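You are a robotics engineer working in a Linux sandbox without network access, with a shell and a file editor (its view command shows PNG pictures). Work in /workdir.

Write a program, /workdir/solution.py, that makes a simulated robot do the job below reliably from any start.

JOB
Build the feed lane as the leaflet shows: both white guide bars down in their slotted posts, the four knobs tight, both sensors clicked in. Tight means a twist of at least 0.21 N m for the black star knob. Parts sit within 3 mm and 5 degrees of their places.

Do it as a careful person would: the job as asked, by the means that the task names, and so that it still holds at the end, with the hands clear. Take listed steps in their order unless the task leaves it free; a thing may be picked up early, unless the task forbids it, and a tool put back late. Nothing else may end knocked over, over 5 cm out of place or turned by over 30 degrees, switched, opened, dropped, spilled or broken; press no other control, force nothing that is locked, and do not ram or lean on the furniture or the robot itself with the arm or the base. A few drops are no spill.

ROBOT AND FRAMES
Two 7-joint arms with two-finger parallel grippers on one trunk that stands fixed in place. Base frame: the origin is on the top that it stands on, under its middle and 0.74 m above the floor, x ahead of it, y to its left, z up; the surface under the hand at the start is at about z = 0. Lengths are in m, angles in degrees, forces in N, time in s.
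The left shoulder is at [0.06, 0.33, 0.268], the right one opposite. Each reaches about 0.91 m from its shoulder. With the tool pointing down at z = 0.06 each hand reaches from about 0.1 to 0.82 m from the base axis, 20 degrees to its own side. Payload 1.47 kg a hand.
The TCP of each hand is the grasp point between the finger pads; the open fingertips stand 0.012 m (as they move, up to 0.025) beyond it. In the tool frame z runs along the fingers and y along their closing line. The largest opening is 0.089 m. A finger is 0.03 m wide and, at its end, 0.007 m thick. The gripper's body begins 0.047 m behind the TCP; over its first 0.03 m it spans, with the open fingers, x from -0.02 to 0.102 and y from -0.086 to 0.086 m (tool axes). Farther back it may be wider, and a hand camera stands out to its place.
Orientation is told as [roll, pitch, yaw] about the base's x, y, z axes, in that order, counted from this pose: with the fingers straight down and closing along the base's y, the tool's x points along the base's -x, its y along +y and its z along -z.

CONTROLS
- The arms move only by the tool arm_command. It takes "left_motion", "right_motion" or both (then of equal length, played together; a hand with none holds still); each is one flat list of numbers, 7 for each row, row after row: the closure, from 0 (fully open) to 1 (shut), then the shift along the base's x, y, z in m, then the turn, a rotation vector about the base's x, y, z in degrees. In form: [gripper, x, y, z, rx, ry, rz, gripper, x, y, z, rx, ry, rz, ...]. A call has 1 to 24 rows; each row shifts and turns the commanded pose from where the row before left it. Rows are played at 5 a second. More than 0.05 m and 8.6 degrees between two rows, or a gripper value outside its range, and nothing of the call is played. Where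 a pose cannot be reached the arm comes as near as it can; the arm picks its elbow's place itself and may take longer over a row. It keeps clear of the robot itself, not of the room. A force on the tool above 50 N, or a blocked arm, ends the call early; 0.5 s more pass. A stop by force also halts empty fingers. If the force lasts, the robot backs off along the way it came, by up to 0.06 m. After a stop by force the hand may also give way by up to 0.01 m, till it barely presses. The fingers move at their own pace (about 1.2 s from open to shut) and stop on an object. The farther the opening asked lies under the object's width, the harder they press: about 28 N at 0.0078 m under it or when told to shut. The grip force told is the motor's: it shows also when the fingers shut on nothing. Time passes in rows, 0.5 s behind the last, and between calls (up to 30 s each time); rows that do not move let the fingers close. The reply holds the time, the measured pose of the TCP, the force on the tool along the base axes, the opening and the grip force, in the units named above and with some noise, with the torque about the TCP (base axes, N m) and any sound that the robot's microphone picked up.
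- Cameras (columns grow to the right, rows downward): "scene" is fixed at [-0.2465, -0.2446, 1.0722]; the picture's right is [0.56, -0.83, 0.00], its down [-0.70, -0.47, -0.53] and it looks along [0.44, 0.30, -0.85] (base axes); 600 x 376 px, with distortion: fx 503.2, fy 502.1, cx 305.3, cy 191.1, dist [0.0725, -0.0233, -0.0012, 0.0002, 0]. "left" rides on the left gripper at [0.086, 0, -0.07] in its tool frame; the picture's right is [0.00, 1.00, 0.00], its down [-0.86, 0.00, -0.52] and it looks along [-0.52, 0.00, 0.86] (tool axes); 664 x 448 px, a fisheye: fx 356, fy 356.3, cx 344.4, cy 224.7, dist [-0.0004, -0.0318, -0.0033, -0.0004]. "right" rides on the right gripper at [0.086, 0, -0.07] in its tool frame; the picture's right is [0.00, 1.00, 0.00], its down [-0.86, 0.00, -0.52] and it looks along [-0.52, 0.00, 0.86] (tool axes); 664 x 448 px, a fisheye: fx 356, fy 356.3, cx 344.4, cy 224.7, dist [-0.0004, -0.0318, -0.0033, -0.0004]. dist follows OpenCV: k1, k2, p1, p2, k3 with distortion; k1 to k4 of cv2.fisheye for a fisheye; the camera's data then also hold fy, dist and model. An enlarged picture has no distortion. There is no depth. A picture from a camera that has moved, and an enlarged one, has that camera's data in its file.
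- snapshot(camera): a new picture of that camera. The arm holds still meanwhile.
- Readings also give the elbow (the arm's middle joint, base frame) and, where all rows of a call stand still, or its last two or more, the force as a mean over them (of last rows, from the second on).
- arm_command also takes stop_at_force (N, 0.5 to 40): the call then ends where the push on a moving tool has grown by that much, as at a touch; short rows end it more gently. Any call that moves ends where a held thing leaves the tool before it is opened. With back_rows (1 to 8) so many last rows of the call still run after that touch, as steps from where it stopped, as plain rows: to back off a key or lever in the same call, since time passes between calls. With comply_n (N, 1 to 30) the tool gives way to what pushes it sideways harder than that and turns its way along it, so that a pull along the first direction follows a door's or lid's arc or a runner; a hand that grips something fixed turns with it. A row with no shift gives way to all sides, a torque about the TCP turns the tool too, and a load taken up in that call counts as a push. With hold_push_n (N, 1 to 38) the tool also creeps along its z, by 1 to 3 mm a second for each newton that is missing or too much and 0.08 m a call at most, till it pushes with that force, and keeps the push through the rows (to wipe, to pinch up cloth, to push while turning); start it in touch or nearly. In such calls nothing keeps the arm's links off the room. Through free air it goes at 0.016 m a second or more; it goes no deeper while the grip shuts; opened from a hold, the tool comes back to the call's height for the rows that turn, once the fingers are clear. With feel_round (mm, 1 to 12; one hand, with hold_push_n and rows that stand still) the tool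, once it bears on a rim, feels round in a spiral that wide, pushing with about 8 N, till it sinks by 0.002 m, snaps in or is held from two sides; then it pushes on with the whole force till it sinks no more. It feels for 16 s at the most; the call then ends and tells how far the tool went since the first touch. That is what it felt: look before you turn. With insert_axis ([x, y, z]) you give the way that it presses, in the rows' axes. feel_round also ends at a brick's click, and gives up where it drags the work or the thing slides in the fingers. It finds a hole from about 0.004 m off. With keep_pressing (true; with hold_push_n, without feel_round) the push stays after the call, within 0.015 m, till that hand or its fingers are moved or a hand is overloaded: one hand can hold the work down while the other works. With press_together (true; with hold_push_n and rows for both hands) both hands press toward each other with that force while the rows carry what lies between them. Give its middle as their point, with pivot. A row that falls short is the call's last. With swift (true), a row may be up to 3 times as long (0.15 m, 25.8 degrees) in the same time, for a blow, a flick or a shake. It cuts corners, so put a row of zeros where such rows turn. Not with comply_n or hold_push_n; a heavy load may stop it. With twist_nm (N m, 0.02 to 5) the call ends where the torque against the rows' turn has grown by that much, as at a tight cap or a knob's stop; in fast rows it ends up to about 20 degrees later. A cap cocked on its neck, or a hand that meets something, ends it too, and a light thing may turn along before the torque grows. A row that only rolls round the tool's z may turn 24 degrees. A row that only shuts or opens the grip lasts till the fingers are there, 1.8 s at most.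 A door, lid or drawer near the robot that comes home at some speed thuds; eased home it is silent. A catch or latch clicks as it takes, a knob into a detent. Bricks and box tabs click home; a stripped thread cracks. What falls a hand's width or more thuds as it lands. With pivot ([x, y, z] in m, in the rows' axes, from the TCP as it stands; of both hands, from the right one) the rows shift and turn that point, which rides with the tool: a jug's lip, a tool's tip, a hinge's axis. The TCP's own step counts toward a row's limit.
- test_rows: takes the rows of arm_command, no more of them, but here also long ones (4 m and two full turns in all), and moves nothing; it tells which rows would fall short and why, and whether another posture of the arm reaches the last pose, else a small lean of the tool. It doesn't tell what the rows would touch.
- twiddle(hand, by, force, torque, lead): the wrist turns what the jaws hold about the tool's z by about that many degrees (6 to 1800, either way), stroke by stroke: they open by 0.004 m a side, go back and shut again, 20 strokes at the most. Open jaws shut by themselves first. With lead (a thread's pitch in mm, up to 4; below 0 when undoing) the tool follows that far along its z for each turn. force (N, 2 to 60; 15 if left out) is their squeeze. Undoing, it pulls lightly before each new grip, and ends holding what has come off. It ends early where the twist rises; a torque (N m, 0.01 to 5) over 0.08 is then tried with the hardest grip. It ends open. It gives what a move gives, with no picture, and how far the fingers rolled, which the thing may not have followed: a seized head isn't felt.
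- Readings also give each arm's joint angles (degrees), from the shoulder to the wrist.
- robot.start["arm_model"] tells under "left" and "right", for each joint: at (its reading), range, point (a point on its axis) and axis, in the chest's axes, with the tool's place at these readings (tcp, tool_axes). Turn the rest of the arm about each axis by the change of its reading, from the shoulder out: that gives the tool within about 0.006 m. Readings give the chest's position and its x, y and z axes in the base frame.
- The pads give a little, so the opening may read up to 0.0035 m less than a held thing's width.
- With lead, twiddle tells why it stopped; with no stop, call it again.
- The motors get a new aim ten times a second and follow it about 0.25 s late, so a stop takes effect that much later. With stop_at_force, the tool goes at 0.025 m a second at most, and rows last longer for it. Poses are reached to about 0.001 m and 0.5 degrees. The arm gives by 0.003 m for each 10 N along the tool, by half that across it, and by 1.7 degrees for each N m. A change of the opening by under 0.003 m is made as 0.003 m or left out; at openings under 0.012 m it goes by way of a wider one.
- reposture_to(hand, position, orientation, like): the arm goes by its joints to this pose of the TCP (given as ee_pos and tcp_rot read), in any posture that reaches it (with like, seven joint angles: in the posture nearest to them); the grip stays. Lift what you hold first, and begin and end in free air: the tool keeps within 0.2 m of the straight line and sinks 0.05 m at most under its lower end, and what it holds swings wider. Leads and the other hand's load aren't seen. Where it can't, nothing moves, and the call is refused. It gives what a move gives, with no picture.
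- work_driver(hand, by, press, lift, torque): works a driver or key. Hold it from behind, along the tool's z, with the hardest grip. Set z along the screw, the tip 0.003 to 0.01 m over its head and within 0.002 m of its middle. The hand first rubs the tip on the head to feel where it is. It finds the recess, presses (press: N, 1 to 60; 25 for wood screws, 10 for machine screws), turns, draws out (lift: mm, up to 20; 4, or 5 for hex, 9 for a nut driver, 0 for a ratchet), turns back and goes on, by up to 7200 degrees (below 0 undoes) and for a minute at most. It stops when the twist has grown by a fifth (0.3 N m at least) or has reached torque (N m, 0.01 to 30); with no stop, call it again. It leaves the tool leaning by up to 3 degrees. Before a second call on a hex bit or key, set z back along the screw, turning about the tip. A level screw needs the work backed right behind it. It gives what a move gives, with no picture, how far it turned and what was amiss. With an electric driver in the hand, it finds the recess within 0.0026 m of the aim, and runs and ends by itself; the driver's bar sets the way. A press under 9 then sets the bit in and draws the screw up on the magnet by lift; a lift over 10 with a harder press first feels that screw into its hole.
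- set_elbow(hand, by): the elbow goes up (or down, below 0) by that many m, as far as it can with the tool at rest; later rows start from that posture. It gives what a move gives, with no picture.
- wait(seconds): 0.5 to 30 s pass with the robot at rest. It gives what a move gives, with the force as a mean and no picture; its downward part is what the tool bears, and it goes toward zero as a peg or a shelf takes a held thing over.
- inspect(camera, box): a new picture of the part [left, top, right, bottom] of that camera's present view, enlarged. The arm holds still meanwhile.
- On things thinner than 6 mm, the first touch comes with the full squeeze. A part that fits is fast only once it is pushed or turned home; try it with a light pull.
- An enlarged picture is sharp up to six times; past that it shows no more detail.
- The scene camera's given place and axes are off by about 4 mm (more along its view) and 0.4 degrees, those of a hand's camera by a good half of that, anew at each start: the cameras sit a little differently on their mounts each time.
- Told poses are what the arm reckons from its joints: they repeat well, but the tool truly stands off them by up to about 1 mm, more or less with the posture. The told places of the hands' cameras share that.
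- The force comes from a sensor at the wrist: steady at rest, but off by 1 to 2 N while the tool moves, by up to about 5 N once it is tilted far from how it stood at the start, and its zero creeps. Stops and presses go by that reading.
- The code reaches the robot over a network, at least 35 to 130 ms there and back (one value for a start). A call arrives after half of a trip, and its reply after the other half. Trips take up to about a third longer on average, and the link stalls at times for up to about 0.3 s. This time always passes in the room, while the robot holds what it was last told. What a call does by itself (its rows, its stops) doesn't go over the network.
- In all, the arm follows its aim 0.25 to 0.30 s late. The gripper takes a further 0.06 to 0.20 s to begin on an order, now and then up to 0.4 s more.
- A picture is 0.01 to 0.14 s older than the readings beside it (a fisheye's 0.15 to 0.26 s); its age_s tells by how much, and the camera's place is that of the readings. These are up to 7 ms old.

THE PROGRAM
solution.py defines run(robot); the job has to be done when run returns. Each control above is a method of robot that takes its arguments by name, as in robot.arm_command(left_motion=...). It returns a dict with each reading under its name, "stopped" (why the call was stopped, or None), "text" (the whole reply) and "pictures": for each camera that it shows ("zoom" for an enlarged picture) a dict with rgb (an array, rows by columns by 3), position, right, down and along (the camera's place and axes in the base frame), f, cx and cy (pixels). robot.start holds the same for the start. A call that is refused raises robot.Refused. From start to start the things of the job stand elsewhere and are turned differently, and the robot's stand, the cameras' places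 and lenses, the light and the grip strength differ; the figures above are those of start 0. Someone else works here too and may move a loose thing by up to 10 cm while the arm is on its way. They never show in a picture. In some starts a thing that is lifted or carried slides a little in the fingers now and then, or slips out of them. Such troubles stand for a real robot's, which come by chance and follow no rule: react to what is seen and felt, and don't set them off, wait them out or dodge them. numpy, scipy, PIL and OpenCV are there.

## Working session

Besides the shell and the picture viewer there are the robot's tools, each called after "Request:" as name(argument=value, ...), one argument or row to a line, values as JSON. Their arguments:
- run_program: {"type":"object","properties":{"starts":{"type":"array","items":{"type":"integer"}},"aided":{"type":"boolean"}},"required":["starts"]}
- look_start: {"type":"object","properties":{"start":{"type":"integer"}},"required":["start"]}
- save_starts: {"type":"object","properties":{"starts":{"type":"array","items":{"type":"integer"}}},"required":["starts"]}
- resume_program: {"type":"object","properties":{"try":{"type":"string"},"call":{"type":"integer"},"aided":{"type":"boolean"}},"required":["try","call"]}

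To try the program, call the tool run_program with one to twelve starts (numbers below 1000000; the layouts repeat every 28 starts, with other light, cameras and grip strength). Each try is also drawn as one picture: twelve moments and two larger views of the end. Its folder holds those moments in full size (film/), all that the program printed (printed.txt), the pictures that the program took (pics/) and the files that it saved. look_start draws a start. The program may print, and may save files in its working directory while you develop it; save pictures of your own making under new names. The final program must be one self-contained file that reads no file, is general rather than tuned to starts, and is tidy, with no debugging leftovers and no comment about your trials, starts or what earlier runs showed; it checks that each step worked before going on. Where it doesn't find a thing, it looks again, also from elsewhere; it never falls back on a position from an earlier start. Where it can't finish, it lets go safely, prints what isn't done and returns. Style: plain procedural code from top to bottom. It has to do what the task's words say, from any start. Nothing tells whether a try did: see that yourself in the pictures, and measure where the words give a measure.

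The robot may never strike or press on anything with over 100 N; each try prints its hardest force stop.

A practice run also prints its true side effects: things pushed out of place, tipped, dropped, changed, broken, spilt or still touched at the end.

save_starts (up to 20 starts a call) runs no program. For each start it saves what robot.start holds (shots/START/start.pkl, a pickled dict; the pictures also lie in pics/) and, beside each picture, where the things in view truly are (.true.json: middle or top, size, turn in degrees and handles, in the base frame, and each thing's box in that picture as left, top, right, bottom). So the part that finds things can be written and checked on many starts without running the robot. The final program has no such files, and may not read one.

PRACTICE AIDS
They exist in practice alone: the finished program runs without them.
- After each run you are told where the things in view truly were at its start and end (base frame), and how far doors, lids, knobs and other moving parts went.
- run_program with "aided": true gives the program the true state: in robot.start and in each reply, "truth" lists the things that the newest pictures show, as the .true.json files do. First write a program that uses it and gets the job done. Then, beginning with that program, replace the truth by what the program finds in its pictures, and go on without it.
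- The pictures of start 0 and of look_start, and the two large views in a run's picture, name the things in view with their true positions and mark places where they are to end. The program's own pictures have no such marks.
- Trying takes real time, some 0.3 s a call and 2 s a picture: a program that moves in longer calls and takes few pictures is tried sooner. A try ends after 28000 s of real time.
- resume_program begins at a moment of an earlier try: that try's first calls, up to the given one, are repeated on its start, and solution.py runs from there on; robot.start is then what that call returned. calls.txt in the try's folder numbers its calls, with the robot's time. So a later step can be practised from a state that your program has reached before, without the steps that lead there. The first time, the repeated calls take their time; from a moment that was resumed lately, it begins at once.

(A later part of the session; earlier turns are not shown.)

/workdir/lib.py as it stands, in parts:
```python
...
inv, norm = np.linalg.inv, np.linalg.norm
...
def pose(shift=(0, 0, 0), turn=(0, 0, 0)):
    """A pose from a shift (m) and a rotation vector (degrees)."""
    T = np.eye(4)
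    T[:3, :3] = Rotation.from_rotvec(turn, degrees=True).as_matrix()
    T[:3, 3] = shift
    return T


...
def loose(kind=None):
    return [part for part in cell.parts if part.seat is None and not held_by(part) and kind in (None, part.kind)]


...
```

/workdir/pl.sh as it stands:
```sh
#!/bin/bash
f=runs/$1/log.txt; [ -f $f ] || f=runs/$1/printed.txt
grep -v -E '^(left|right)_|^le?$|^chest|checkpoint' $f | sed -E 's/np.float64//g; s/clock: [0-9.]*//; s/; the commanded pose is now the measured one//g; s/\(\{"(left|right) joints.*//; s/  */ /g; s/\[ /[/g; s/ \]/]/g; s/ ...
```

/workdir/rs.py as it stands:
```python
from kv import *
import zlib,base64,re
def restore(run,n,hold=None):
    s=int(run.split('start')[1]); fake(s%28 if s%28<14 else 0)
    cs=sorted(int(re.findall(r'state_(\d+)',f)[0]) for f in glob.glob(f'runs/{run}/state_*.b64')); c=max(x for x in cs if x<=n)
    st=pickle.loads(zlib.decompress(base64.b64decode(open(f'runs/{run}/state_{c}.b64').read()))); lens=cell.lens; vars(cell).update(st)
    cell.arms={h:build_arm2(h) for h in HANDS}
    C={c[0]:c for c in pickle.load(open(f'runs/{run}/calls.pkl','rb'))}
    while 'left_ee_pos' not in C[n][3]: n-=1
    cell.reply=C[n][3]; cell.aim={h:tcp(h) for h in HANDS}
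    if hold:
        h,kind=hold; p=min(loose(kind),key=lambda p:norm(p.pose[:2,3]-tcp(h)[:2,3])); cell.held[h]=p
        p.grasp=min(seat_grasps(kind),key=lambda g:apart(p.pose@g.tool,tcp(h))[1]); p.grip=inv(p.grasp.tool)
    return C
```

```bash
cd /workdir; ./pl.sh 024_start0 | grep -v -E ' base | at \[| pressed| sank' | awk -F'[][ ]' '$2>=100' | cut -c1-150 | head -120
```

```text
[100 140s] in hand [.124 -.143 .501] [.034 1.067 .011] [.569 .609] [.6 .606 .622]
[115 160s] seat strip [.071 -.481 -.368] [-.02 -1.73 -.01] .618 [.117 .18 .247]
[115 160s] no roll
[115 160s] plan strip left [.419 .209 .008] 1 .019 1.458
[121 177s] locate strip [-.98 2.65 -.39] [.014 -.001 .02] .79 [.721 .816] [.372 .129 .783]
[123 179s] locate strip [.781 .293 -1.111] [.252 .018 .037] .661 [.554 .72] [.104 .054 .355]
[127 185s] grip 18.1 [-.181 -.174 -.974] [-.38 -.29 .29]
[128 185s] locate strip [-1.371 .146 .81] [-.239 -.017 -.009] .636 [.508 .711] [.102 .1 .435]
[135 193s] in hand [.115 -.087 .319] [-.01 2.24 -.01] [.681 .68] [.629 .658 .793]
[147 205s] seat strip [.446 -.133 .186] [-.12 -1.53 .04] .648 [.122 .161 .213]
[152 217s] locate knob [1.78 1.61 .22] [.002 .004 -.] .48 [.48 .486] [.259 .349 .942]
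[154 219s] locate knob [-.333 .047 .596] [.04 .029 -.] .676 [.675 .684] [.084 .133 .248]
[158 225s] grip 27.5 [.079 .223 .521] [-.38 -.6 .41]
[162 232s] DROP knob [.22 .588 .156]
[163 232s] <heard thud >
[169 240s] new knob [.32 .651 .014] .852 .366
[173 243s] sure knob [.318 .651 .014] [.99 -.144 -.002] .781 .52
[174 243s] FALLEN knob [.318 .651 .014] [.99 -.144 -.002] ([.319, .652, .014], 90)
[174 243s] relay knob left [.318 .651 .014] [.385 .111 .012] 1.0 45.0 .125
[181 257s] locate knob [-.522 -.321 .079] [.057 .393 .053] .455 [.613 .402] [.491 .29 .988]
[183 260s] locate knob [1.354 -.681 .466] [-.041 -.275 -.152] .534 [.42 .582] [.065 .073 .4]
[187 266s] grip 31.9 [-.321 -1.102 .506] [-.07 -.86 .66]
[195 275s] in hand [.053 .052 .369] [-.028 -.144 .028] [.54 .541] [.563 .489 .556]
[198 277s] in hand [-.255 -.147 .364] [.004 .08 -.004] [.549 .549] [.577 .498 .579]
[200 281s] set down [.303 .437 1.018]
[206 288s] new knob [.384 .113 .012] .823 .405
[210 290s] sure knob [.385 .113 .012] [-.001 -.001 1.] .867 .577
[210 290s] NOW knob [([.014, .473, .012], (1.0)), ([.096, .029, .012], (1.0)), ([.264, -.121, .012], (1.0)), ([.385, .113, .012], (1.0))]
[215 298s] locate post [.508 -1.342 -.007] [-.001 .031 .763] .662 [.729 .675] [.339 .171 .711]
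[217 300s] locate post [1.139 .401 -1.151] [-.048 -.163 .08] .572 [.736 .489] [.104 .05 .221]
[221 306s] grip 34.0 [.38 .503 -.224] [-.21 -1.01 .61]
[225 312s] DROP post [.376 .533 .186]
[226 312s] <heard thud >
[230 317s] new post [.294 .569 .02] .826 .397
[234 321s] sure post [.296 .567 .02] [-.84 .543 .016] .775 .471
[235 321s] FALLEN post [.296 .567 .02] [-.84 .543 .016] ([.292, .56, .026], 90)
[235 321s] relay post left [.296 .567 .02] [.19 -.189 .02] .0 .0 .0
[240 327s] locate post [1.63 -4.02 -.01] [.55 1.6 -.43] .38 [.369 .443] [.327 .5 .865]
[242 329s] locate post [.293 .803 -.067] [.61 -2.06 .35] .25 [.138 .371] [.104 .116 .282]
[242 329s] Trouble: the post is not where it was seen.
[249 338s] new post [.297 .571 .02] .798 .463
[253 341s] sure post [.297 .571 .02] [-.838 .545 .024] .763 .479
[254 341s] FALLEN post [.297 .571 .02] [-.838 .545 .024] ([.292, .56, .026], 90)
[254 341s] relay post left [.297 .571 .02] [.19 -.189 .052] 1.0 58.63 .204
[258 348s] locate post [-2.76 4.12 .01] [.143 -.438 .224] .273 [.203 .382] [.585 .502 .966]
[258 348s] Trouble: the post is not where it was seen.
[263 354s] new post [.297 .571 .02] .79 .465
[267 358s] sure post [.298 .571 .02] [-.838 .546 .022] .77 .448
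[268 358s] FALLEN post [.298 .571 .02] [-.838 .546 .022] ([.292, .56, .026], 90)
[268 358s] relay post left [.298 .571 .02] [.19 -.189 .052] 1.0 45.0 .317
[272 366s] locate post [.173 .258 .116] [.335 .268 -.492] .149 [.088 .188] [1.393 .477 .888]
[272 366s] Trouble: the post is not where it was seen.
[277 371s] new post [.296 .566 .02] .753 .385
[281 375s] sure post [.299 .57 .02] [-.839 .543 -.023] .741 .388
[282 375s] FALLEN post [.299 .57 .02] [-.839 .543 -.023] ([.292, .56, .026], 90)
[282 375s] relay post left [.299 .57 .02] [.19 -.189 .052] 1.0 60.0 .095
[288 386s] locate post [2.06 -3.05 .07] [-.276 -.665 .176] .36 [.367 .397] [.354 .523 .95]
[290 388s] locate post [.703 -.808 .311] [1.082 -.584 -.293] .228 [.161 .341] [.111 .218 .361]
[290 388s] Trouble: the post is not where it was seen.
[297 397s] new post [.297 .571 .02] .779 .46
[301 400s] sure post [.298 .571 .02] [-.838 .546 .023] .778 .463
[302 400s] FALLEN post [.298 .571 .02] [-.838 .546 .023] ([.292, .56, .026], 90)
[302 400s] relay post left [.298 .571 .02] [.19 -.189 .052] 1.0 30.0 .185
[306 406s] locate post [-1.57 .47 .25] [-.106 -.01 -.222] .391 [.279 .472] [.52 .522 .902]
[308 408s] locate post [.607 .204 -.613] [.535 -.17 .218] .32 [.142 .454] [.159 .383 .305]
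[310 410s] Trouble: the fingers met something on the way to the post.
[314 417s] NOW post [([.112, .491, .052], (1.0)), ([.125, .105, .053], (1.0)), ([.265, -.288, .053], (1.0))]
[320 426s] locate knob [.318 -.639 .256] [.004 -.003 -.] .461 [.482 .443] [.264 .351 .944]
[320 426s] new post [.298 .113 .033] .587 .578
[320 426s] new post [.197 .148 .033] .545 .402
[320 426s] new post [.304 .18 .068] .502 .407
[322 430s] locate knob [-.341 .558 .157] [.013 -.005 -.] .599 [.632 .576] [.084 .137 .256]
[326 436s] grip 27.5 [-.269 -.643 -.113] [-.11 -.26 .17]
[330 442s] DROP knob [.382 .105 .153]
[331 442s] <heard thud >
[337 450s] new knob [.349 .055 .012] .958 .559
[355 473s] new post [.303 .086 .03] .565 .505
[359 477s] sure knob [.349 .056 .012] [.026 .009 -1.] .963 .468
[359 477s] new post [.191 .143 .033] .509 .4
[359 477s] new post [.297 .193 .031] .587 .457
[364 482s] FALLEN knob [.349 .056 .012] [.026 .009 -1.] ([.349, .055, .012], 180)
[364 482s] push knob right [.349 .056 .012] [.045 .045 .] [.455 -.455 -.766] 40.0 .026
[378 513s] new knob [.35 .055 .012] .915 .504
[382 516s] sure knob [.349 .056 .013] [.007 .027 -1.] .974 .387
[383 516s] FALLEN knob [.349 .056 .013] [.007 .027 -1.] ([.349, .055, .012], 180)
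[383 516s] push knob right [.349 .056 .013] [.045 .045 .] [.269 -.64 -.72] 43.96 .0
[391 542s] pushed True [29.59 29.32 .76] [1.1 1.4 1.2]
[400 557s] new knob [.363 .063 .012] .947 .488
[404 560s] sure knob [.362 .063 .013] [.015 .024 -1.] .992 .439
[405 560s] FALLEN knob [.362 .063 .013] [.015 .024 -1.] ([.363, .063, .012], 180)
[405 560s] relay knob left [.362 .063 .013] [.385 .111 .014] .0 45.0 .0
[410 567s] locate knob [.165 -.64 .011] [-.422 .651 .009] .63 [.673 .611] [.268 .291 .975]
[412 570s] locate knob [.445 .778 .899] [-1.138 .52 .004] .525 [.522 .525] [.049 .061 .322]
[415 573s] <arm_command stopped: stopped in row 1 (left hand): the held thing left the tool>
[416 577s] grip 19.5 [.023 -.203 .673] [.01 -.19 -.18]
[416 577s] Trouble: the fingers did not close on the knob as expected.
[423 588s] new knob [.36 .057 .012] .934 .571
[427 590s] sure knob [.36 .058 .012] [.042 .015 -.999] .929 .503
[430 590s] FALLEN knob [.36 .058 .012] [.042 .015 -.999] None
[430 590s] relay knob left [.36 .058 .012] [.385 .111 .014] .0 45.0 .483
[434 598s] locate knob [.129 -1.026 .091] [-.041 .495 .006] .542 [.586 .521] [.279 .317 .978]
[434 598s] Trouble: there is no room round the knob.
[439 601s] FALLEN knob [.36 .057 .012] [.034 .014 -.999] None
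[439 601s] relay knob left [.36 .057 .012] [.385 .111 .012] -1.0 .0 .708
[445 613s] locate knob [-.86 1.056 -.064] [-.707 .5 -.017] .591 [.638 .577] [.23 .395 .955]
[447 615s] locate knob [.833 -1.236 .776] [-1.342 1.323 -.031] .434 [.397 .483] [.04 .183 .301]
[451 622s] grip 27.9 [.304 -.454 -.153] [-.37 -.36 .59]
[458 629s] in hand [.03 .089 .395] [-.025 .214 -.007] [.443 .447] [.464 .407 .446]
[461 631s] in hand [-.068 -.009 .007] [.006 -.11 .004] [.458 .46] [.487 .388 .466]
[463 634s] set down [.46 -.171 .687]
[469 641s] new knob [.384 .203 .012] 1.013 .604
[473 644s] sure knob [.385 .202 .013] [-.016 -.019 -1.] 1.072 .459
[473 644s] NOW knob [([.014, .473, .012], (1.0)), ([.096, .029, .012], (1.0)), ([.264, -.121, .012], (1.0)), ([.385, .202, .013], (-1.0))]
[478 649s] locate block [-.81 3.04 .16] [-.002 .003 -.896] .123 [.101 .174] [.367 .544 .943]
[478 649s] Trouble: the block is not where it was seen.
[486 657s] new block [.241 .526 .011] .573 .7
[490 659s] sure block [.242 .525 .011] [-.981 .194 .008] .923 .559
[491 659s] FALLEN block [.242 .525 .011] [-.981 .194 .008] ([.243, .526, .011], 90)
[491 659s] relay block left [.242 .525 .011] [.385 .111 .027] 1.0 30.0 4.85
[495 666s] locate block [-.677 .083 -.663] [-.669 -1.077 -.014] .695 [.736 .701] [.403 .494 .757]
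```

```bash
cd /workdir && ./pl.sh 024_start0 | grep -v -E ' base | at \[| pressed| sank' | awk -F'[][ ]' '$2>=495' | cut -c1-170 | grep -v -E 'locate|in hand' | head -70
```

```text
[499 671s] Trouble: the fingers met something on the way to the block.
[506 680s] new block [.241 .525 .011] .946 .627
[510 682s] sure block [.242 .525 .008] [-.98 .197 .015] .955 .555
[511 682s] FALLEN block [.242 .525 .008] [-.98 .197 .015] ([.243, .526, .011], 90)
[511 682s] relay block left [.242 .525 .008] [.385 .111 .027] 1.0 30.0 4.95
[519 694s] Trouble: the fingers met something on the way to the block.
[526 702s] new block [.241 .525 .011] .948 .625
[530 705s] sure block [.242 .525 .011] [-.98 .196 .014] .964 .672
[531 705s] FALLEN block [.242 .525 .011] [-.98 .196 .014] ([.243, .526, .011], 90)
[531 705s] relay block left [.242 .525 .011] [.385 .111 .011] -.0 .0 1.68
[541 723s] grip 55.2 [-.762 -.311 -.178] [-.63 -.42 .82]
[553 733s] <arm_command stopped: stopped in row 2 (left hand): the force on the tool passed its limit at 50 N (the readings are from after the stop)>
[553 734s] SHORT [-57.1 -12.5 12.3 164.2 4.1 26.4 119.8] [4 3.12 21.25] [-.3 -.8 1.7] {'stops so far': '1, the hardest at 50 N', 'stopped in row 2 (left hand)': 'the forc
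[553 734s] Trouble: stopped in row 2 (left hand): the force on the tool passed its limit at 50 N (the readings are from after the stop).
[568 756s] set down [.3 .12 1.77]
[573 762s] FALLEN block [.385 .291 .011] [-.195 -.981 -.] ([.385, .291, .011], 90)
[573 762s] relay block right [.385 .291 .011] [.385 .111 .027] 1.0 30.0 1.092
[587 787s] grip 54.0 [.021 .412 -.63] [.09 -.14 -.24]
[601 802s] set down [-.102 .041 -.481]
[608 810s] new block [.385 -.326 .027] .888 .742
[612 812s] sure block [.385 -.325 .027] [0 .002 1.] .929 .7
[612 812s] NOW block [([.385, -.325, .027], (1.0))]
[625 829s] grip 34.0 [.025 .24 .598] [-.65 .17 .42]
[629 836s] DROP post [.113 .51 .184]
[630 836s] <heard thud >
[641 853s] new post [.066 .476 .017] .928 .643
[641 853s] new post [.292 .557 .017] .966 .699
[646 860s] new post [.297 .264 .035] .674 .471
[652 868s] sure post [.066 .477 .016] [.62 .784 .008] .895 .903
[656 873s] sure post [.291 .559 .015] [-.809 .588 -.002] .975 .873
[662 877s] FALLEN post [.066 .477 .016] [.62 .784 .008] ([.066, .477, .017], 90)
[662 877s] NO WAY
[662 877s] NOW post [([.125, .105, .053], (1.0)), ([.265, -.288, .053], (1.0)), ([.066, .477, .016], (0.0)), ([.291, .559, .015], (-.0))]
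[674 913s] grip 31.9 [-.257 .396 .443] [-.35 -.06 .96]
[678 920s] DROP knob [.019 .472 .14]
[679 920s] <heard thud >
[692 936s] new knob [.01 .475 .014] 1.018 .356
[700 942s] FALLEN knob [.385 .202 .013] [-.016 -.019 -1.] ([.386, .202, .012], 180)
[700 942s] relay knob left [.385 .202 .013] [.385 .111 .014] .0 45.0 .338
[714 967s] grip 27.5 [.419 -.395 -.394] [-.34 -.27 .81]
[727 981s] set down [.37 .38 3.23]
[733 988s] new knob [.393 .112 .014] 1.029 .372
[749 1006s] sure knob [.393 .112 .015] [.042 -.999 -.005] 1.089 .35
[750 1006s] FALLEN knob [.393 .112 .015] [.042 -.999 -.005] ([.394, .111, .014], 90)
[750 1006s] relay knob left [.393 .112 .015] [.385 .111 .016] .0 .0 .0
[760 1026s] grip 23.9 [-.234 -.255 -.245] [-.44 0 .72]
[772 1040s] set down [.143 -.115 -.353]
[778 1047s] new knob [.386 .292 .014] 1.053 .368
[794 1059s] sure knob [.385 .291 .014] [.051 -.999 -.005] 1.129 .483
[795 1059s] FALLEN knob [.385 .291 .014] [.051 -.999 -.005] ([.386, .291, .014], 90)
[795 1059s] relay knob left [.385 .291 .014] [.385 .111 .012] 1.0 60.0 .0
[806 1078s] grip 31.9 [-.262 -.344 .742] [-.51 -.02 1.2]
[819 1093s] set down [-.274 .523 .887]
[825 1099s] new knob [.384 .204 .012] .833 .399
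[841 1113s] sure knob [.385 .203 .012] [-0 -.001 1.] .881 .569
[841 1113s] NOW knob [([.096, .029, .012], (1.0)), ([.264, -.121, .012], (1.0)), ([.385, .203, .012], (1.0))]
[841 1113s] end 1320 s real 211 s cpu
```

```bash
cd /workdir && for s in 3 5; do echo == $s; ./pl.sh 024_start$s | grep -v -E ' base | at \[| pressed| sank|locate|in hand|heard|NOW| new ' | awk -F'[][ ]' '$2>=85' | cut -c1-140; done
```

```text
== 3
[94 133s] grip 18.0 [-.048 -.354 -.678] [.21 -.1 .58]
[116 164s] seat strip [.6 -.61 2.44] [1.09 -1.77 -.18] .578 [.121 .211 .235]
[116 164s] Trouble: the strip does not sit right.
[131 193s] grip 18.0 [-.03 -.548 .695] [-.83 -.28 -.01]
[147 216s] set down [-.01 .1 -1.98]
[150 221s] ROLLED
[154 228s] plan strip right [.527 -.2 .008] 1 .015 .025
[164 239s] grip 18.0 [-.306 -.016 .368] [.04 -.11 .1]
[187 266s] seat strip [.205 .098 -.153] [-.1 -1.54 -.18] .67 [.123 .17 .206]
[187 266s] plan strip left [.41 .277 .008] 0 .033 2.45
[197 278s] grip 18.0 [.237 -.096 .595] [.15 -.24 .01]
[217 298s] seat strip [.331 -.192 .173] [-.18 -1.83 -.04] .658 [.12 .155 .203]
[228 318s] grip 27.5 [-.332 -.022 .076] [.09 -.2 .21]
[232 324s] DROP knob [.255 .563 .158]
[243 336s] sure knob [.162 .514 .013] [0 -.001 1.] .845 .619
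[255 354s] grip 34.0 [-.24 -.65 .116] [.91 -.31 .3]
[259 360s] DROP post [.289 .516 .205]
[268 369s] sure post [.252 .482 .019] [-.706 -.709 -.005] .833 .808
[269 369s] FALLEN post [.252 .482 .019] [-.706 -.709 -.005] ([.251, .482, .02], 90)
[269 369s] relay post left [.252 .482 .019] [.43 -.235 .02] .0 15.0 .053
[280 385s] grip 34.0 [.876 -.077 -.008] [-.4 .32 .59]
[292 398s] set down [-.11 .44 3.06]
[302 408s] sure post [.384 .244 .019] [.004 -1 -.009] .91 .751
[307 411s] FALLEN post [.384 .244 .019] [.004 -1 -.009] ([.384, .244, .02], 90)
[307 411s] relay post left [.384 .244 .019] [.385 .155 .052] 1.0 45.0 .0
[318 432s] grip 34.0 [.244 -.225 -.158] [-.37 -.63 -.42]
[331 446s] set down [.3 -.52 6.85]
[341 456s] sure post [.386 .155 .052] [-.002 0 1.] .713 .63
[352 473s] grip 32.0 [.369 -.079 -.196] [.12 -.27 .19]
[356 479s] DROP knob [.166 .508 .159]
[367 491s] sure knob [.174 .451 .012] [-.02 -.004 -1.] 1.021 .575
[368 491s] FALLEN knob [.174 .451 .012] [-.02 -.004 -1.] ([.173, .451, .012], 180)
[368 491s] relay knob left [.174 .451 .012] [.475 -.22 .014] .0 60.0 .607
[374 498s] Trouble: there is no room round the knob.
[377 502s] FALLEN knob [.174 .45 .012] [-.005 -.004 -1.] ([.173, .451, .012], 180)
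[377 502s] relay knob left [.174 .45 .012] [.475 -.22 .014] .0 45.0 1.025
[387 516s] grip 28.4 [-.701 -.084 .023] [.87 .18 .9]
[400 534s] set down [.82 -.29 2.69]
[412 548s] sure knob [.452 -.296 .014] [.03 -1 -.004] .927 .467
[413 548s] FALLEN knob [.452 -.296 .014] [.03 -1 -.004] ([.452, -.296, .014], 90)
[413 548s] relay knob right [.452 -.296 .014] [.475 -.22 .016] -.0 .0 .385
[423 566s] grip 23.9 [.008 -.236 .191] [.49 .22 .19]
[435 579s] set down [-.194 .323 -.384]
[445 588s] sure knob [.384 -.221 .014] [.028 -1 -.006] 1.0 .479
[446 588s] FALLEN knob [.384 -.221 .014] [.028 -1 -.006] ([.385, -.22, .014], 90)
[446 588s] relay knob right [.384 -.221 .014] [.475 -.22 .012] 1.0 30.0 4.21
[456 604s] grip 32.0 [.139 .231 .473] [.08 .1 .96]
[469 621s] set down [-.316 -.295 .418]
[480 633s] sure knob [.475 -.22 .012] [-.001 .001 1.] .832 .604
[491 648s] grip 22.0 [-.535 .024 -.105] [.22 -.06 -.02]
[496 654s] DROP block [.142 .557 .162]
[507 665s] sure block [.109 .613 .01] [-.303 .953 .014] .967 .757
[508 665s] FALLEN block [.109 .613 .01] [-.303 .953 .014] ([.108, .613, .011], 90)
[508 665s] relay block left [.109 .613 .01] [.19 -.055 .027] 1.0 60.0 .401
[521 686s] grip 54.4 [.038 -.658 .306] [.77 .77 .51]
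[537 705s] set down [.333 -.077 1.16]
[548 717s] sure block [.385 -.219 .027] [.006 -.008 1.] .897 .551
[559 730s] grip 34.0 [-.303 .207 -.658] [-.35 .1 -.2]
[563 737s] DROP post [.385 .141 .179]
[602 786s] grip 30.8 [.475 .129 -.042] [-.2 .37 .13]
[606 792s] DROP knob [.473 -.226 .162]
[629 819s] sure knob [.45 -.226 .014] [-.973 -.229 -.006] 1.062 .485
[630 819s] FALLEN knob [.45 -.226 .014] [-.973 -.229 -.006] ([.45, -.225, .014], 90)
[630 819s] relay knob right [.45 -.226 .014] [.385 .155 .016] -.0 .0 .159
[641 838s] grip 31.7 [-.179 .281 -.051] [.08 -.02 -.26]
[653 852s] set down [.349 -.166 -1.376]
[663 861s] sure knob [.476 -.266 .015] [-.221 .975 -.005] 1.082 .431
[664 861s] FALLEN knob [.476 -.266 .015] [-.221 .975 -.005] ([.475, -.266, .014], 90)
[664 861s] relay knob right [.476 -.266 .015] [.385 .155 .012] 1.0 30.0 3.08
[675 880s] grip 32.0 [-.133 .008 .35] [.19 .62 -.08]
[689 897s] set down [-.048 .188 .082]
[700 911s] sure knob [.536 -.205 .012] [-.001 .001 1.] .834 .626
[700 911s] end 1101 s real 132 s cpu
== 5
[90 131s] sure sensor [.227 -.479 .013] [.408 -.913 -.] 1.024 .51
[90 131s] plan strip right [.411 -.151 .008] 0 .027 .238
[102 148s] grip 18.0 [.22 .7 -.107] [-.28 -.02 .7]
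[123 173s] seat strip [.572 -.501 -.039] [-.104 -1.409 -.053] .702 [.122 .179 .214]
[123 173s] no roll
[123 173s] plan strip right [.465 -.139 .008] 1 .02 .0
[133 193s] grip 18.0 [-.174 -.217 .647] [-.33 -.13 .22]
[154 219s] seat strip [.31 .178 .167] [-.003 -1.472 .281] .703 [.121 .176 .205]
[164 238s] grip 27.5 [.169 .075 -.812] [-.3 -.32 .35]
[168 244s] DROP knob [.505 -.504 .156]
[179 255s] sure knob [.548 -.492 .015] [.661 .75 -.012] .931 .394
[182 255s] FALLEN knob [.548 -.492 .015] [.661 .75 -.012] None
[182 255s] relay knob right [.548 -.492 .015] [.445 -.105 .016] -.0 .0 .0
[193 273s] grip 24.1 [-.16 .024 -.368] [-.57 -.57 .23]
[205 287s] set down [.093 .199 .32]
[215 297s] sure knob [.444 -.195 .014] [-.054 .998 -.015] 1.106 .447
[216 297s] FALLEN knob [.444 -.195 .014] [-.054 .998 -.015] ([.445, -.195, .014], 90)
[216 297s] relay knob right [.444 -.195 .014] [.445 -.105 .012] 1.0 30.0 1.382
[226 315s] grip 31.9 [.423 .742 .295] [-.39 -.34 .72]
[239 331s] set down [.305 -.013 .892]
[250 342s] sure knob [.415 -.029 .013] [-0 0 1.] .852 .534
[262 357s] grip 33.9 [-.07 .236 -.74] [-.23 -.4 .53]
[266 363s] DROP post [.421 .02 .187]
[276 376s] sure post [.284 .284 .019] [.374 .927 -.008] .852 .86
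[277 376s] FALLEN post [.284 .284 .019] [.374 .927 -.008] ([.285, .285, .02], 90)
[277 376s] relay post left [.284 .284 .019] [.445 -.12 .052] 1.0 45.0 .908
[289 398s] grip 33.9 [.344 -.391 -.163] [-.25 1.8 .37]
[303 414s] set down [-.01 .02 3.89]
[313 425s] sure post [.458 .028 .052] [0 0 1.] .649 .659
[323 442s] grip 27.5 [-.152 -.04 -.029] [-.34 .15 .55]
[327 448s] DROP knob [.461 .26 .164]
[338 459s] sure knob [.433 .261 .014] [-.769 .639 -.002] 1.099 .503
[339 459s] FALLEN knob [.433 .261 .014] [-.769 .639 -.002] ([.433, .261, .014], 90)
[339 459s] relay knob left [.433 .261 .014] [.445 -.12 .012] 1.0 30.0 4.53
[350 477s] grip 31.9 [.153 -.687 -.093] [.43 1.27 1.53]
[357 489s] again left [146.91 -38.13 -17.02 162.47 -47.45 105.4 147.41] [140.1 -37 -10.8 162.8 -46.1 102.4 144.8] .0 .362
[358 490s] again left [146.91 -38.13 -17.02 162.47 -47.45 105.4 147.41] [140 -37.1 -10.8 162.8 -46.1 102.4 144.7] .0 .166
[362 495s] again left [146.91 -38.13 -17.02 162.47 -47.45 105.4 147.41] [140.3 -37.2 -10.9 162.8 -46 102.5 144.9] .001 .16
[365 498s] again left [146.91 -38.13 -17.02 162.47 -47.45 105.4 147.41] [140.2 -37.1 -10.8 162.7 -45.9 102.6 144.8] .001 .166
[368 501s] again left [146.91 -38.13 -17.02 162.47 -47.45 105.4 147.41] [140.1 -37.1 -10.7 162.8 -46 102.5 145.1] .001 .229
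[368 501s] Trouble: the arm did not take the planned posture.
[381 516s] set down [.402 .634 -.457]
[386 522s] FALLEN knob [.295 .255 .016] [.639 .769 -.] ([.295, .254, .014], 90)
[386 522s] relay knob left [.295 .255 .016] [.445 -.12 .012] 1.0 60.0 .51
[398 542s] grip 31.9 [.458 .705 .19] [-1.34 2.82 1.43]
[411 559s] set down [.753 -.168 .209]
[423 573s] sure knob [.444 -.211 .012] [.001 -.001 1.] .827 .587
[434 589s] grip 22.0 [-.302 .16 -.398] [-.12 .22 .54]
[439 595s] DROP block [.134 -.11 .163]
[470 636s] grip 33.9 [.175 .005 .472] [-.81 .84 .63]
[474 643s] DROP post [.442 .029 .176]
[504 687s] grip 30.7 [-.14 -.143 .323] [-1.48 -.17 .42]
[508 693s] DROP knob [.452 -.215 .146]
[531 727s] sure post [.352 -.232 .042] [-.004 -1 -.025] .71 .54
[539 739s] sure knob [.455 -.247 .015] [-.679 -.734 -.004] .863 .456
[543 745s] sure post [.233 -.237 .039] [.008 -.996 -.09] .62 .399
[544 745s] FALLEN knob [.455 -.247 .015] [-.679 -.734 -.004] ([.456, -.247, .014], 90)
[544 745s] relay knob right [.455 -.247 .015] [.445 -.12 .016] .0 .0 .498
[556 771s] grip 24.1 [-.451 .494 .059] [-1.26 .22 .47]
[568 784s] set down [.247 .086 -.171]
[589 815s] sure knob [.445 -.21 .014] [.031 -.999 -.008] .774 .436
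[590 815s] FALLEN knob [.445 -.21 .014] [.031 -.999 -.008] ([.446, -.209, .014], 90)
[590 815s] relay knob right [.445 -.21 .014] [.445 -.12 .012] 1.0 30.0 .778
[600 830s] grip 31.9 [.248 .297 -.802] [-1.13 .05 1.05]
[614 847s] set down [-.203 .203 .973]
[624 857s] sure knob [.444 -.211 .013] [-0 -0 1.] .827 .649
[624 857s] end 966 s real 134 s cpu
```

```bash
cd /workdir && ./pl.sh 024_start0 | awk -F'[][ ]' '$2>=531 && $2<=568' | cut -c1-250; cat > t55.py <<'EOF'
from rs import *
C=restore('024_start0',531)
for n in range(541,556):
    c=C[n]; r=c[3]
    if 'left_ee_pos' in r: print(n,c[1],len(c[2].get('left_motion',[]))//7,r['left_ee_pos'],r['left_tcp_rot'],r['left_joint angles'],r['left_wrist_force'],r['left_finger_gap'])
    else: print(n,c[1])
print([(p.kind,p.pose[:3,3].round(3).tolist()) for p in loose() if norm(p.pose[:2,3]-C[553][3]['left_ee_pos'][:2])<.2])
EOF
python3 t55.py
```

```text
[531 705s] FALLEN block [.242 .525 .011] [-.98 .196 .014] ([.243, .526, .011], 90)
[531 705s] relay block left [.242 .525 .011] [.385 .111 .011] -.0 .0 1.68
[535 715s] locate block [.521 -.688 -.239] [.746 -.493 -.068] .717 [.735 .729] [.302 .31 .814]
[537 717s] locate block [-1.042 .498 .738] [-.029 -.538 .063] .559 [.604 .463] [.063 .1 .164]
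[541 723s] grip 55.2 [-.762 -.311 -.178] [-.63 -.42 .82]
[542 723s] locate block [.335 -.303 -.88] [-.722 -.047 .096] .535 [.45 .544] [.237 .128 .221]
[549 731s] in hand [.028 .322 .281] [.108 .918 -.114] [.669 .667] [.678 .679 .687]
[552 733s] in hand [.035 -.26 .043] [.031 .057 -.021] [.629 .628] [.648 .627 .653]
[553 733s] <arm_command stopped: stopped in row 2 (left hand): the force on the tool passed its limit at 50 N (the readings are from after the stop)>
[553 734s] SHORT [-57.1 -12.5 12.3 164.2 4.1 26.4 119.8] [4 3.12 21.25] [-.3 -.8 1.7] {'stops so far': '1, the hardest at 50 N', 'stopped in row 2 (left hand)': 'the forc
[553 734s] Trouble: stopped in row 2 (left hand): the force on the tool passed its limit at 50 N (the readings are from after the stop).
[563 750s] in hand [.05 .06 -3.33] [-.68 .058 .112] [.669 .67] [.683 .682 .666]
[566 753s] in hand [.102 -.184 -.094] [-.206 -.03 -.01] [.654 .654] [.643 .697 .652]
[568 756s] set down [.3 .12 1.77]
541 arm_command 2 [0.2423, 0.5252, 0.0246] [0.9, 0.8, -101.4] [-61.6, -11.2, 17.7, 170.7, 11.3, 19.1, 23.7] [-0.7, -0.4, 0.8] 0.0552
542 snapshot
543 arm_command 3 [0.2421, 0.5246, 0.0339] [0.9, 0.7, -101.4] [-61.0, -14.1, 17.2, 170.7, 11.9, 22.2, 23.3] [-1.8, -1.6, -0.4] 0.0552
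544 arm_command 11 [0.2399, 0.5259, 0.2151] [0.9, 0.8, -101.4] [-61.6, -43.9, 12.0, 155.0, 9.4, 67.4, 22.3] [-0.7, -0.1, -0.7] 0.0552
545 reposture_to 0 [0.2648, 0.545, 0.2141] [0.8, 0.6, -11.4] [-56.2, -34.9, 9.4, 150.1, 4.9, 64.2, 117.9] [-0.5, -0.4, -0.3] 0.0552
546 test_rows
547 arm_command 2 [0.2643, 0.546, 0.2136] [0.7, 0.6, -11.5] [-56.3, -34.8, 9.3, 150.2, 4.9, 64.1, 117.7] [-0.7, -0.3, -0.1] 0.0552
548 snapshot
549 inspect
550 arm_command 6 [0.2642, 0.5445, 0.064] [1.1, -0.1, -11.5] [-56.7, -15.3, 11.8, 164.3, 5.1, 29.9, 118.8] [-0.5, -0.3, -0.1] 0.0552
551 snapshot
552 inspect
553 arm_command 2 [0.2684, 0.5487, 0.0553] [1.9, -0.2, -11.5] [-57.1, -12.5, 12.3, 164.2, 4.1, 26.4, 119.8] [-0.3, -0.8, 1.7] 0.0548
554 arm_command 4 [0.2683, 0.5488, 0.0554] [1.9, -0.3, -11.5] [-57.1, -12.5, 12.3, 164.2, 4.1, 26.3, 119.8] [-0.3, -0.4, 1.2] 0.0548
555 arm_command 4 [0.2683, 0.5488, 0.0749] [1.9, -0.3, -11.5] [-56.5, -16.9, 11.7, 163.5, 5.0, 31.4, 119.0] [-0.3, -0.3, -0.3] 0.0548
[('bar', [0.233, 0.433, 0.049]), ('bridge', [0.427, 0.612, 0.006]), ('post', [0.112, 0.491, 0.052])]
```

```bash
cd /workdir && for s in 13 8; do echo == $s; ./pl.sh 024_start$s | grep -v -E ' base | at \[| pressed| sank|locate|in hand|heard|NOW| new |sure|set down' | awk -F'[][ ]' '$2>=140' | cut -c1-140; done;  ./pl.sh 024_start11 | grep -E 'ROLL|roll|strip' | grep -v -E 'locate| new ' | cut -c1-140
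```

```text
== 13
[143 206s] seat strip [.601 -.751 .014] [.008 -1.128 .001] .728 [.122 .163 .211]
[143 206s] ahead sensor [.172 -.318 .013]
[143 206s] relay bar right [.281 -.395 .049] [.445 -.135 .049] 1.0 .406 2.11
[153 248s] grip 21.9 [-.217 .613 .201] [.39 -.54 -.05]
[168 266s] ahead sensor [.172 -.318 .013]
[168 266s] relay post left [.169 -.147 .052] [.355 .18 .052] 1.0 .023 .338
[182 316s] grip 34.0 [.089 -.286 -.594] [.37 -1.29 .65]
[197 336s] ahead sensor [.172 -.318 .013]
[197 336s] push sensor right [.172 -.318 .013] [-.053 .092 .] [.006 -.694 -.72] 43.96 7.71
[213 386s] ahead sensor [.171 -.319 .013]
[213 386s] push sensor right [.171 -.319 .013] [-.103 .103 .] [-.106 -.803 -.587] 54.07 6.57
[219 428s] pushed True [-23.35 24.4 1.98] [.5 .5 3.6]
[230 444s] ahead sensor [.176 -.32 .013]
[230 444s] push sensor right [.176 -.32 .013] [-.009 .035 .] [-.089 .33 -.94] 20.0 17.75
[237 490s] pushed False [-8.77 34.01 .28] [.7 -.9 .6]
[249 505s] ahead sensor [.162 -.307 .013]
[249 505s] push sensor left [.162 -.307 .013] [-.022 .083 .] [-.174 -.672 -.72] 43.96 7.87
[259 557s] pushed False [-22.13 83.57 .11] [-1.1 1 1.1]
[272 573s] ahead sensor [.147 -.29 .013]
[272 573s] push sensor right [.147 -.29 .013] [-.016 .061 .] [-.493 -.642 -.587] 54.07 5.19
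[278 617s] pushed True [-10.7 38.34 1.48] [.6 -.3 1.6]
[288 627s] ahead sensor [.143 -.287 .013]
[288 627s] push sensor right [.143 -.287 .013] [-.016 .059 .] [-.247 -.399 -.883] 27.99 8.59
[294 671s] pushed False [-15.53 59.08 .39] [.1 -.7 .]
[316 698s] grip 31.6 [.04 -.156 -.159] [.15 -.19 -.18]
[320 705s] DROP knob [.253 -.553 .159]
[343 734s] grip 34.0 [-.001 -.127 -.449] [-.18 .21 -.25]
[347 740s] DROP post [.236 -.47 .192]
[357 751s] FALLEN post [.18 -.53 .019] [-.681 -.732 .021] ([.181, -.529, .02], 90)
[357 751s] relay post right [.18 -.53 .019] [.13 -.135 .052] 1.0 58.8 .488
[369 772s] grip 34.0 [-.541 -.182 -.254] [.05 -.34 .]
[413 832s] grip 27.5 [.026 -.12 .124] [.35 .07 -.38]
[417 839s] DROP knob [.229 -.608 .153]
[429 850s] FALLEN knob [.306 -.637 .014] [-.762 -.647 -.011] ([.306, -.637, .014], 90)
[429 850s] relay knob right [.306 -.637 .014] [.235 -.435 .012] 1.0 30.0 .622
[441 871s] grip 32.1 [-.229 -.204 -.845] [.49 -.22 -.24]
[466 903s] end 1217 s real 354 s cpu
== 8
[152 211s] plan strip right [.458 -.206 .008] 1 .02 .286
[162 227s] Trouble: the fingers met something on the way to the strip.
[166 233s] no roll
[178 254s] plan strip right [.397 -.175 .008] 1 .014 .287
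[189 267s] grip 18.1 [-.027 .195 -.194] [.28 0 .31]
[209 288s] seat strip [.466 .019 .117] [-.02 -1.81 -.03] .704 [.121 .164 .208]
[209 288s] plan strip right [.484 -.142 .008] 0 .025 1.307
[219 302s] grip 18.1 [.269 -.099 -.504] [.05 .06 .3]
[240 332s] seat strip [-.24 -.236 .156] [-.12 -1.82 .12] .694 [.121 .163 .206]
[251 354s] grip 31.3 [-.031 .137 .524] [-.16 .15 .39]
[255 361s] DROP knob [.192 -.669 .158]
[267 373s] FALLEN knob [.173 -.609 .013] [.009 .003 -1.] ([.173, -.61, .012], 180)
[267 373s] relay knob right [.173 -.609 .013] [.445 -.125 .014] .0 30.0 .289
[278 392s] grip 30.9 [.25 -.183 .41] [.24 -.53 .17]
[303 420s] FALLEN knob [.433 -.305 .014] [.033 -.999 -.005] ([.433, -.305, .014], 90)
[303 420s] relay knob right [.433 -.305 .014] [.445 -.125 .016] .0 .0 .0
[313 439s] grip 23.9 [-.038 -.058 -.001] [.09 -.06 .18]
[336 462s] FALLEN knob [.43 -.305 .014] [.03 -1 -.001] ([.431, -.305, .014], 90)
[336 462s] relay knob right [.43 -.305 .014] [.445 -.125 .016] .0 .0 .0
[346 479s] grip 23.9 [-.044 -.162 -.089] [.21 .03 .39]
[369 502s] FALLEN knob [.43 -.304 .014] [.024 -.999 -.022] ([.431, -.305, .014], 90)
[369 502s] relay knob right [.43 -.304 .014] [.445 -.125 .016] .0 .0 .0
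[379 519s] grip 23.9 [-.174 .006 .137] [-.05 .04 .19]
[402 542s] FALLEN knob [.43 -.304 .014] [.012 -1 -.002] ([.43, -.304, .014], 90)
[402 542s] relay knob right [.43 -.304 .014] [.445 -.125 .016] .0 .0 .0
[412 560s] grip 23.9 [-.387 .277 .282] [.01 -.5 .28]
[444 596s] grip 34.0 [-.339 .592 -.171] [-.17 -.65 .37]
[448 602s] DROP post [.639 -.541 .191]
[460 616s] FALLEN post [.688 -.531 .02] [.995 .098 .003] ([.691, -.531, .02], 90)
[460 616s] relay post right [.688 -.531 .02] [.445 -.125 .02] .0 15.0 .526
[472 638s] grip 34.0 [.818 .195 .049] [.07 .46 .73]
[516 690s] FALLEN post [.445 -.215 .019] [-.102 .994 .024] ([.445, -.216, .02], 90)
[516 690s] relay post right [.445 -.215 .019] [.445 -.125 .052] 1.0 30.0 .339
[526 710s] grip 34.0 [.458 .024 .029] [-1.46 -.07 .39]
[545 730s] FALLEN post [.347 -.197 .059] [.001 1 -.018] None
[545 730s] relay post right [.347 -.197 .059] [.445 -.125 .052] 1.0 30.0 .613
[550 739s] Trouble: the post is not where it was seen.
[588 782s] FALLEN post [.235 -.13 .035] [-0 1 -.01] None
[588 782s] NO WAY
[600 802s] grip 27.9 [-.414 -.28 -.187] [-.37 -.17 -.19]
[604 809s] DROP knob [.538 .11 .155]
[616 822s] FALLEN knob [.43 -.305 .014] [.003 -1 -.001] ([.431, -.305, .014], 90)
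[616 822s] relay knob right [.43 -.305 .014] [.445 -.125 .016] .0 .0 .0
[627 843s] grip 23.9 [-.12 .272 -.13] [.24 0 .16]
[650 867s] FALLEN knob [.665 .042 .014] [.555 .832 -.005] ([.665, .043, .014], 90)
[650 867s] push knob left [.665 .042 .014] [.029 .017 .] [.548 -.426 -.72] 43.96 2.16
[657 912s] pushed True [23.46 13.96 .56] [-.2 -.6 -.3]
[669 925s] FALLEN knob [.43 -.305 .014] [-.005 -1 .001] ([.43, -.305, .014], 90)
[669 925s] relay knob right [.43 -.305 .014] [.445 -.125 .016] .0 .0 .0
[679 943s] grip 23.9 [-.256 -.207 -.453] [.28 .16 .08]
[702 966s] FALLEN knob [.678 .044 .014] [.691 .722 -.011] ([.678, .045, .014], 90)
[702 966s] relay knob left [.678 .044 .014] [.445 -.125 .016] .0 60.0 7.11
[714 985s] grip 23.9 [-.997 -.127 -.461] [-.32 -.69 .3]
[745 1030s] FALLEN knob [.43 -.305 .014] [-.003 -1 .002] ([.43, -.305, .014], 90)
[745 1030s] relay knob right [.43 -.305 .014] [.445 -.125 .016] -.0 .0 .0
[756 1051s] grip 23.9 [-.364 -.284 -.411] [.15 .13 -.22]
[789 1091s] grip 22.1 [.165 -.161 .544] [-.46 -.3 -.16]
[794 1098s] DROP block [.541 .233 .15]
[816 1124s] grip 34.0 [-.162 -.148 -.335] [.31 .59 .25]
[820 1131s] DROP post [.301 -.633 .195]
[825 1134s] FALLEN post [.235 -.13 .035] [-0 1 -.01] None
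[825 1134s] NO WAY
[825 1134s] no pick knob
[826 1134s] FALLEN knob [.131 -.156 .015] [-.03 1 -.001] ([.131, -.156, .014], 90)
[826 1134s] relay knob right [.131 -.156 .015] [.445 -.125 .012] 1.0 30.0 2.81
[839 1156s] grip 31.9 [.332 -.026 .587] [-.16 .22 .45]
[863 1184s] FALLEN knob [.43 -.304 .014] [-.005 -1 .] ([.43, -.305, .014], 90)
[863 1184s] relay knob right [.43 -.304 .014] [.13 -.155 .016] -.0 .0 .0
[873 1202s] grip 23.9 [.497 -.47 -.205] [.51 .02 .06]
[896 1225s] FALLEN knob [.43 -.304 .014] [-.006 -1 .001] ([.43, -.304, .014], 90)
[896 1225s] relay knob right [.43 -.304 .014] [.13 -.155 .016] -.0 .0 .0
[906 1242s] grip 23.9 [.048 .108 .45] [.43 .05 .06]
[929 1266s] FALLEN knob [.43 -.305 .014] [-.009 -1 .] ([.43, -.305, .014], 90)
[929 1266s] relay knob right [.43 -.305 .014] [.13 -.155 .016] -.0 .0 .0
[939 1283s] grip 23.9 [-.298 .236 -.476] [.15 -.07 .22]
[962 1306s] FALLEN knob [.43 -.305 .014] [-.017 -1 .002] ([.43, -.305, .014], 90)
[962 1306s] relay knob right [.43 -.305 .014] [.13 -.155 .016] -.0 .0 .0
[972 1324s] grip 23.9 [.627 -.58 -.012] [.1 .1 .24]
[994 1348s] end 1524 s real 244 s cpu
[72 98s] plan strip right [.468 -.155 .008] 0 .026 .207
[103 134s] seat strip [.615 .168 -.132] [-.04 -1.338 .034] .735 [.121 .166 .21]
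[103 134s] no roll
[103 134s] plan strip right [.395 -.131 .008] 1 .041 .0
[133 176s] seat strip [.664 .315 .18] [.016 -1.408 -.057] .752 [.121 .16 .211]
```

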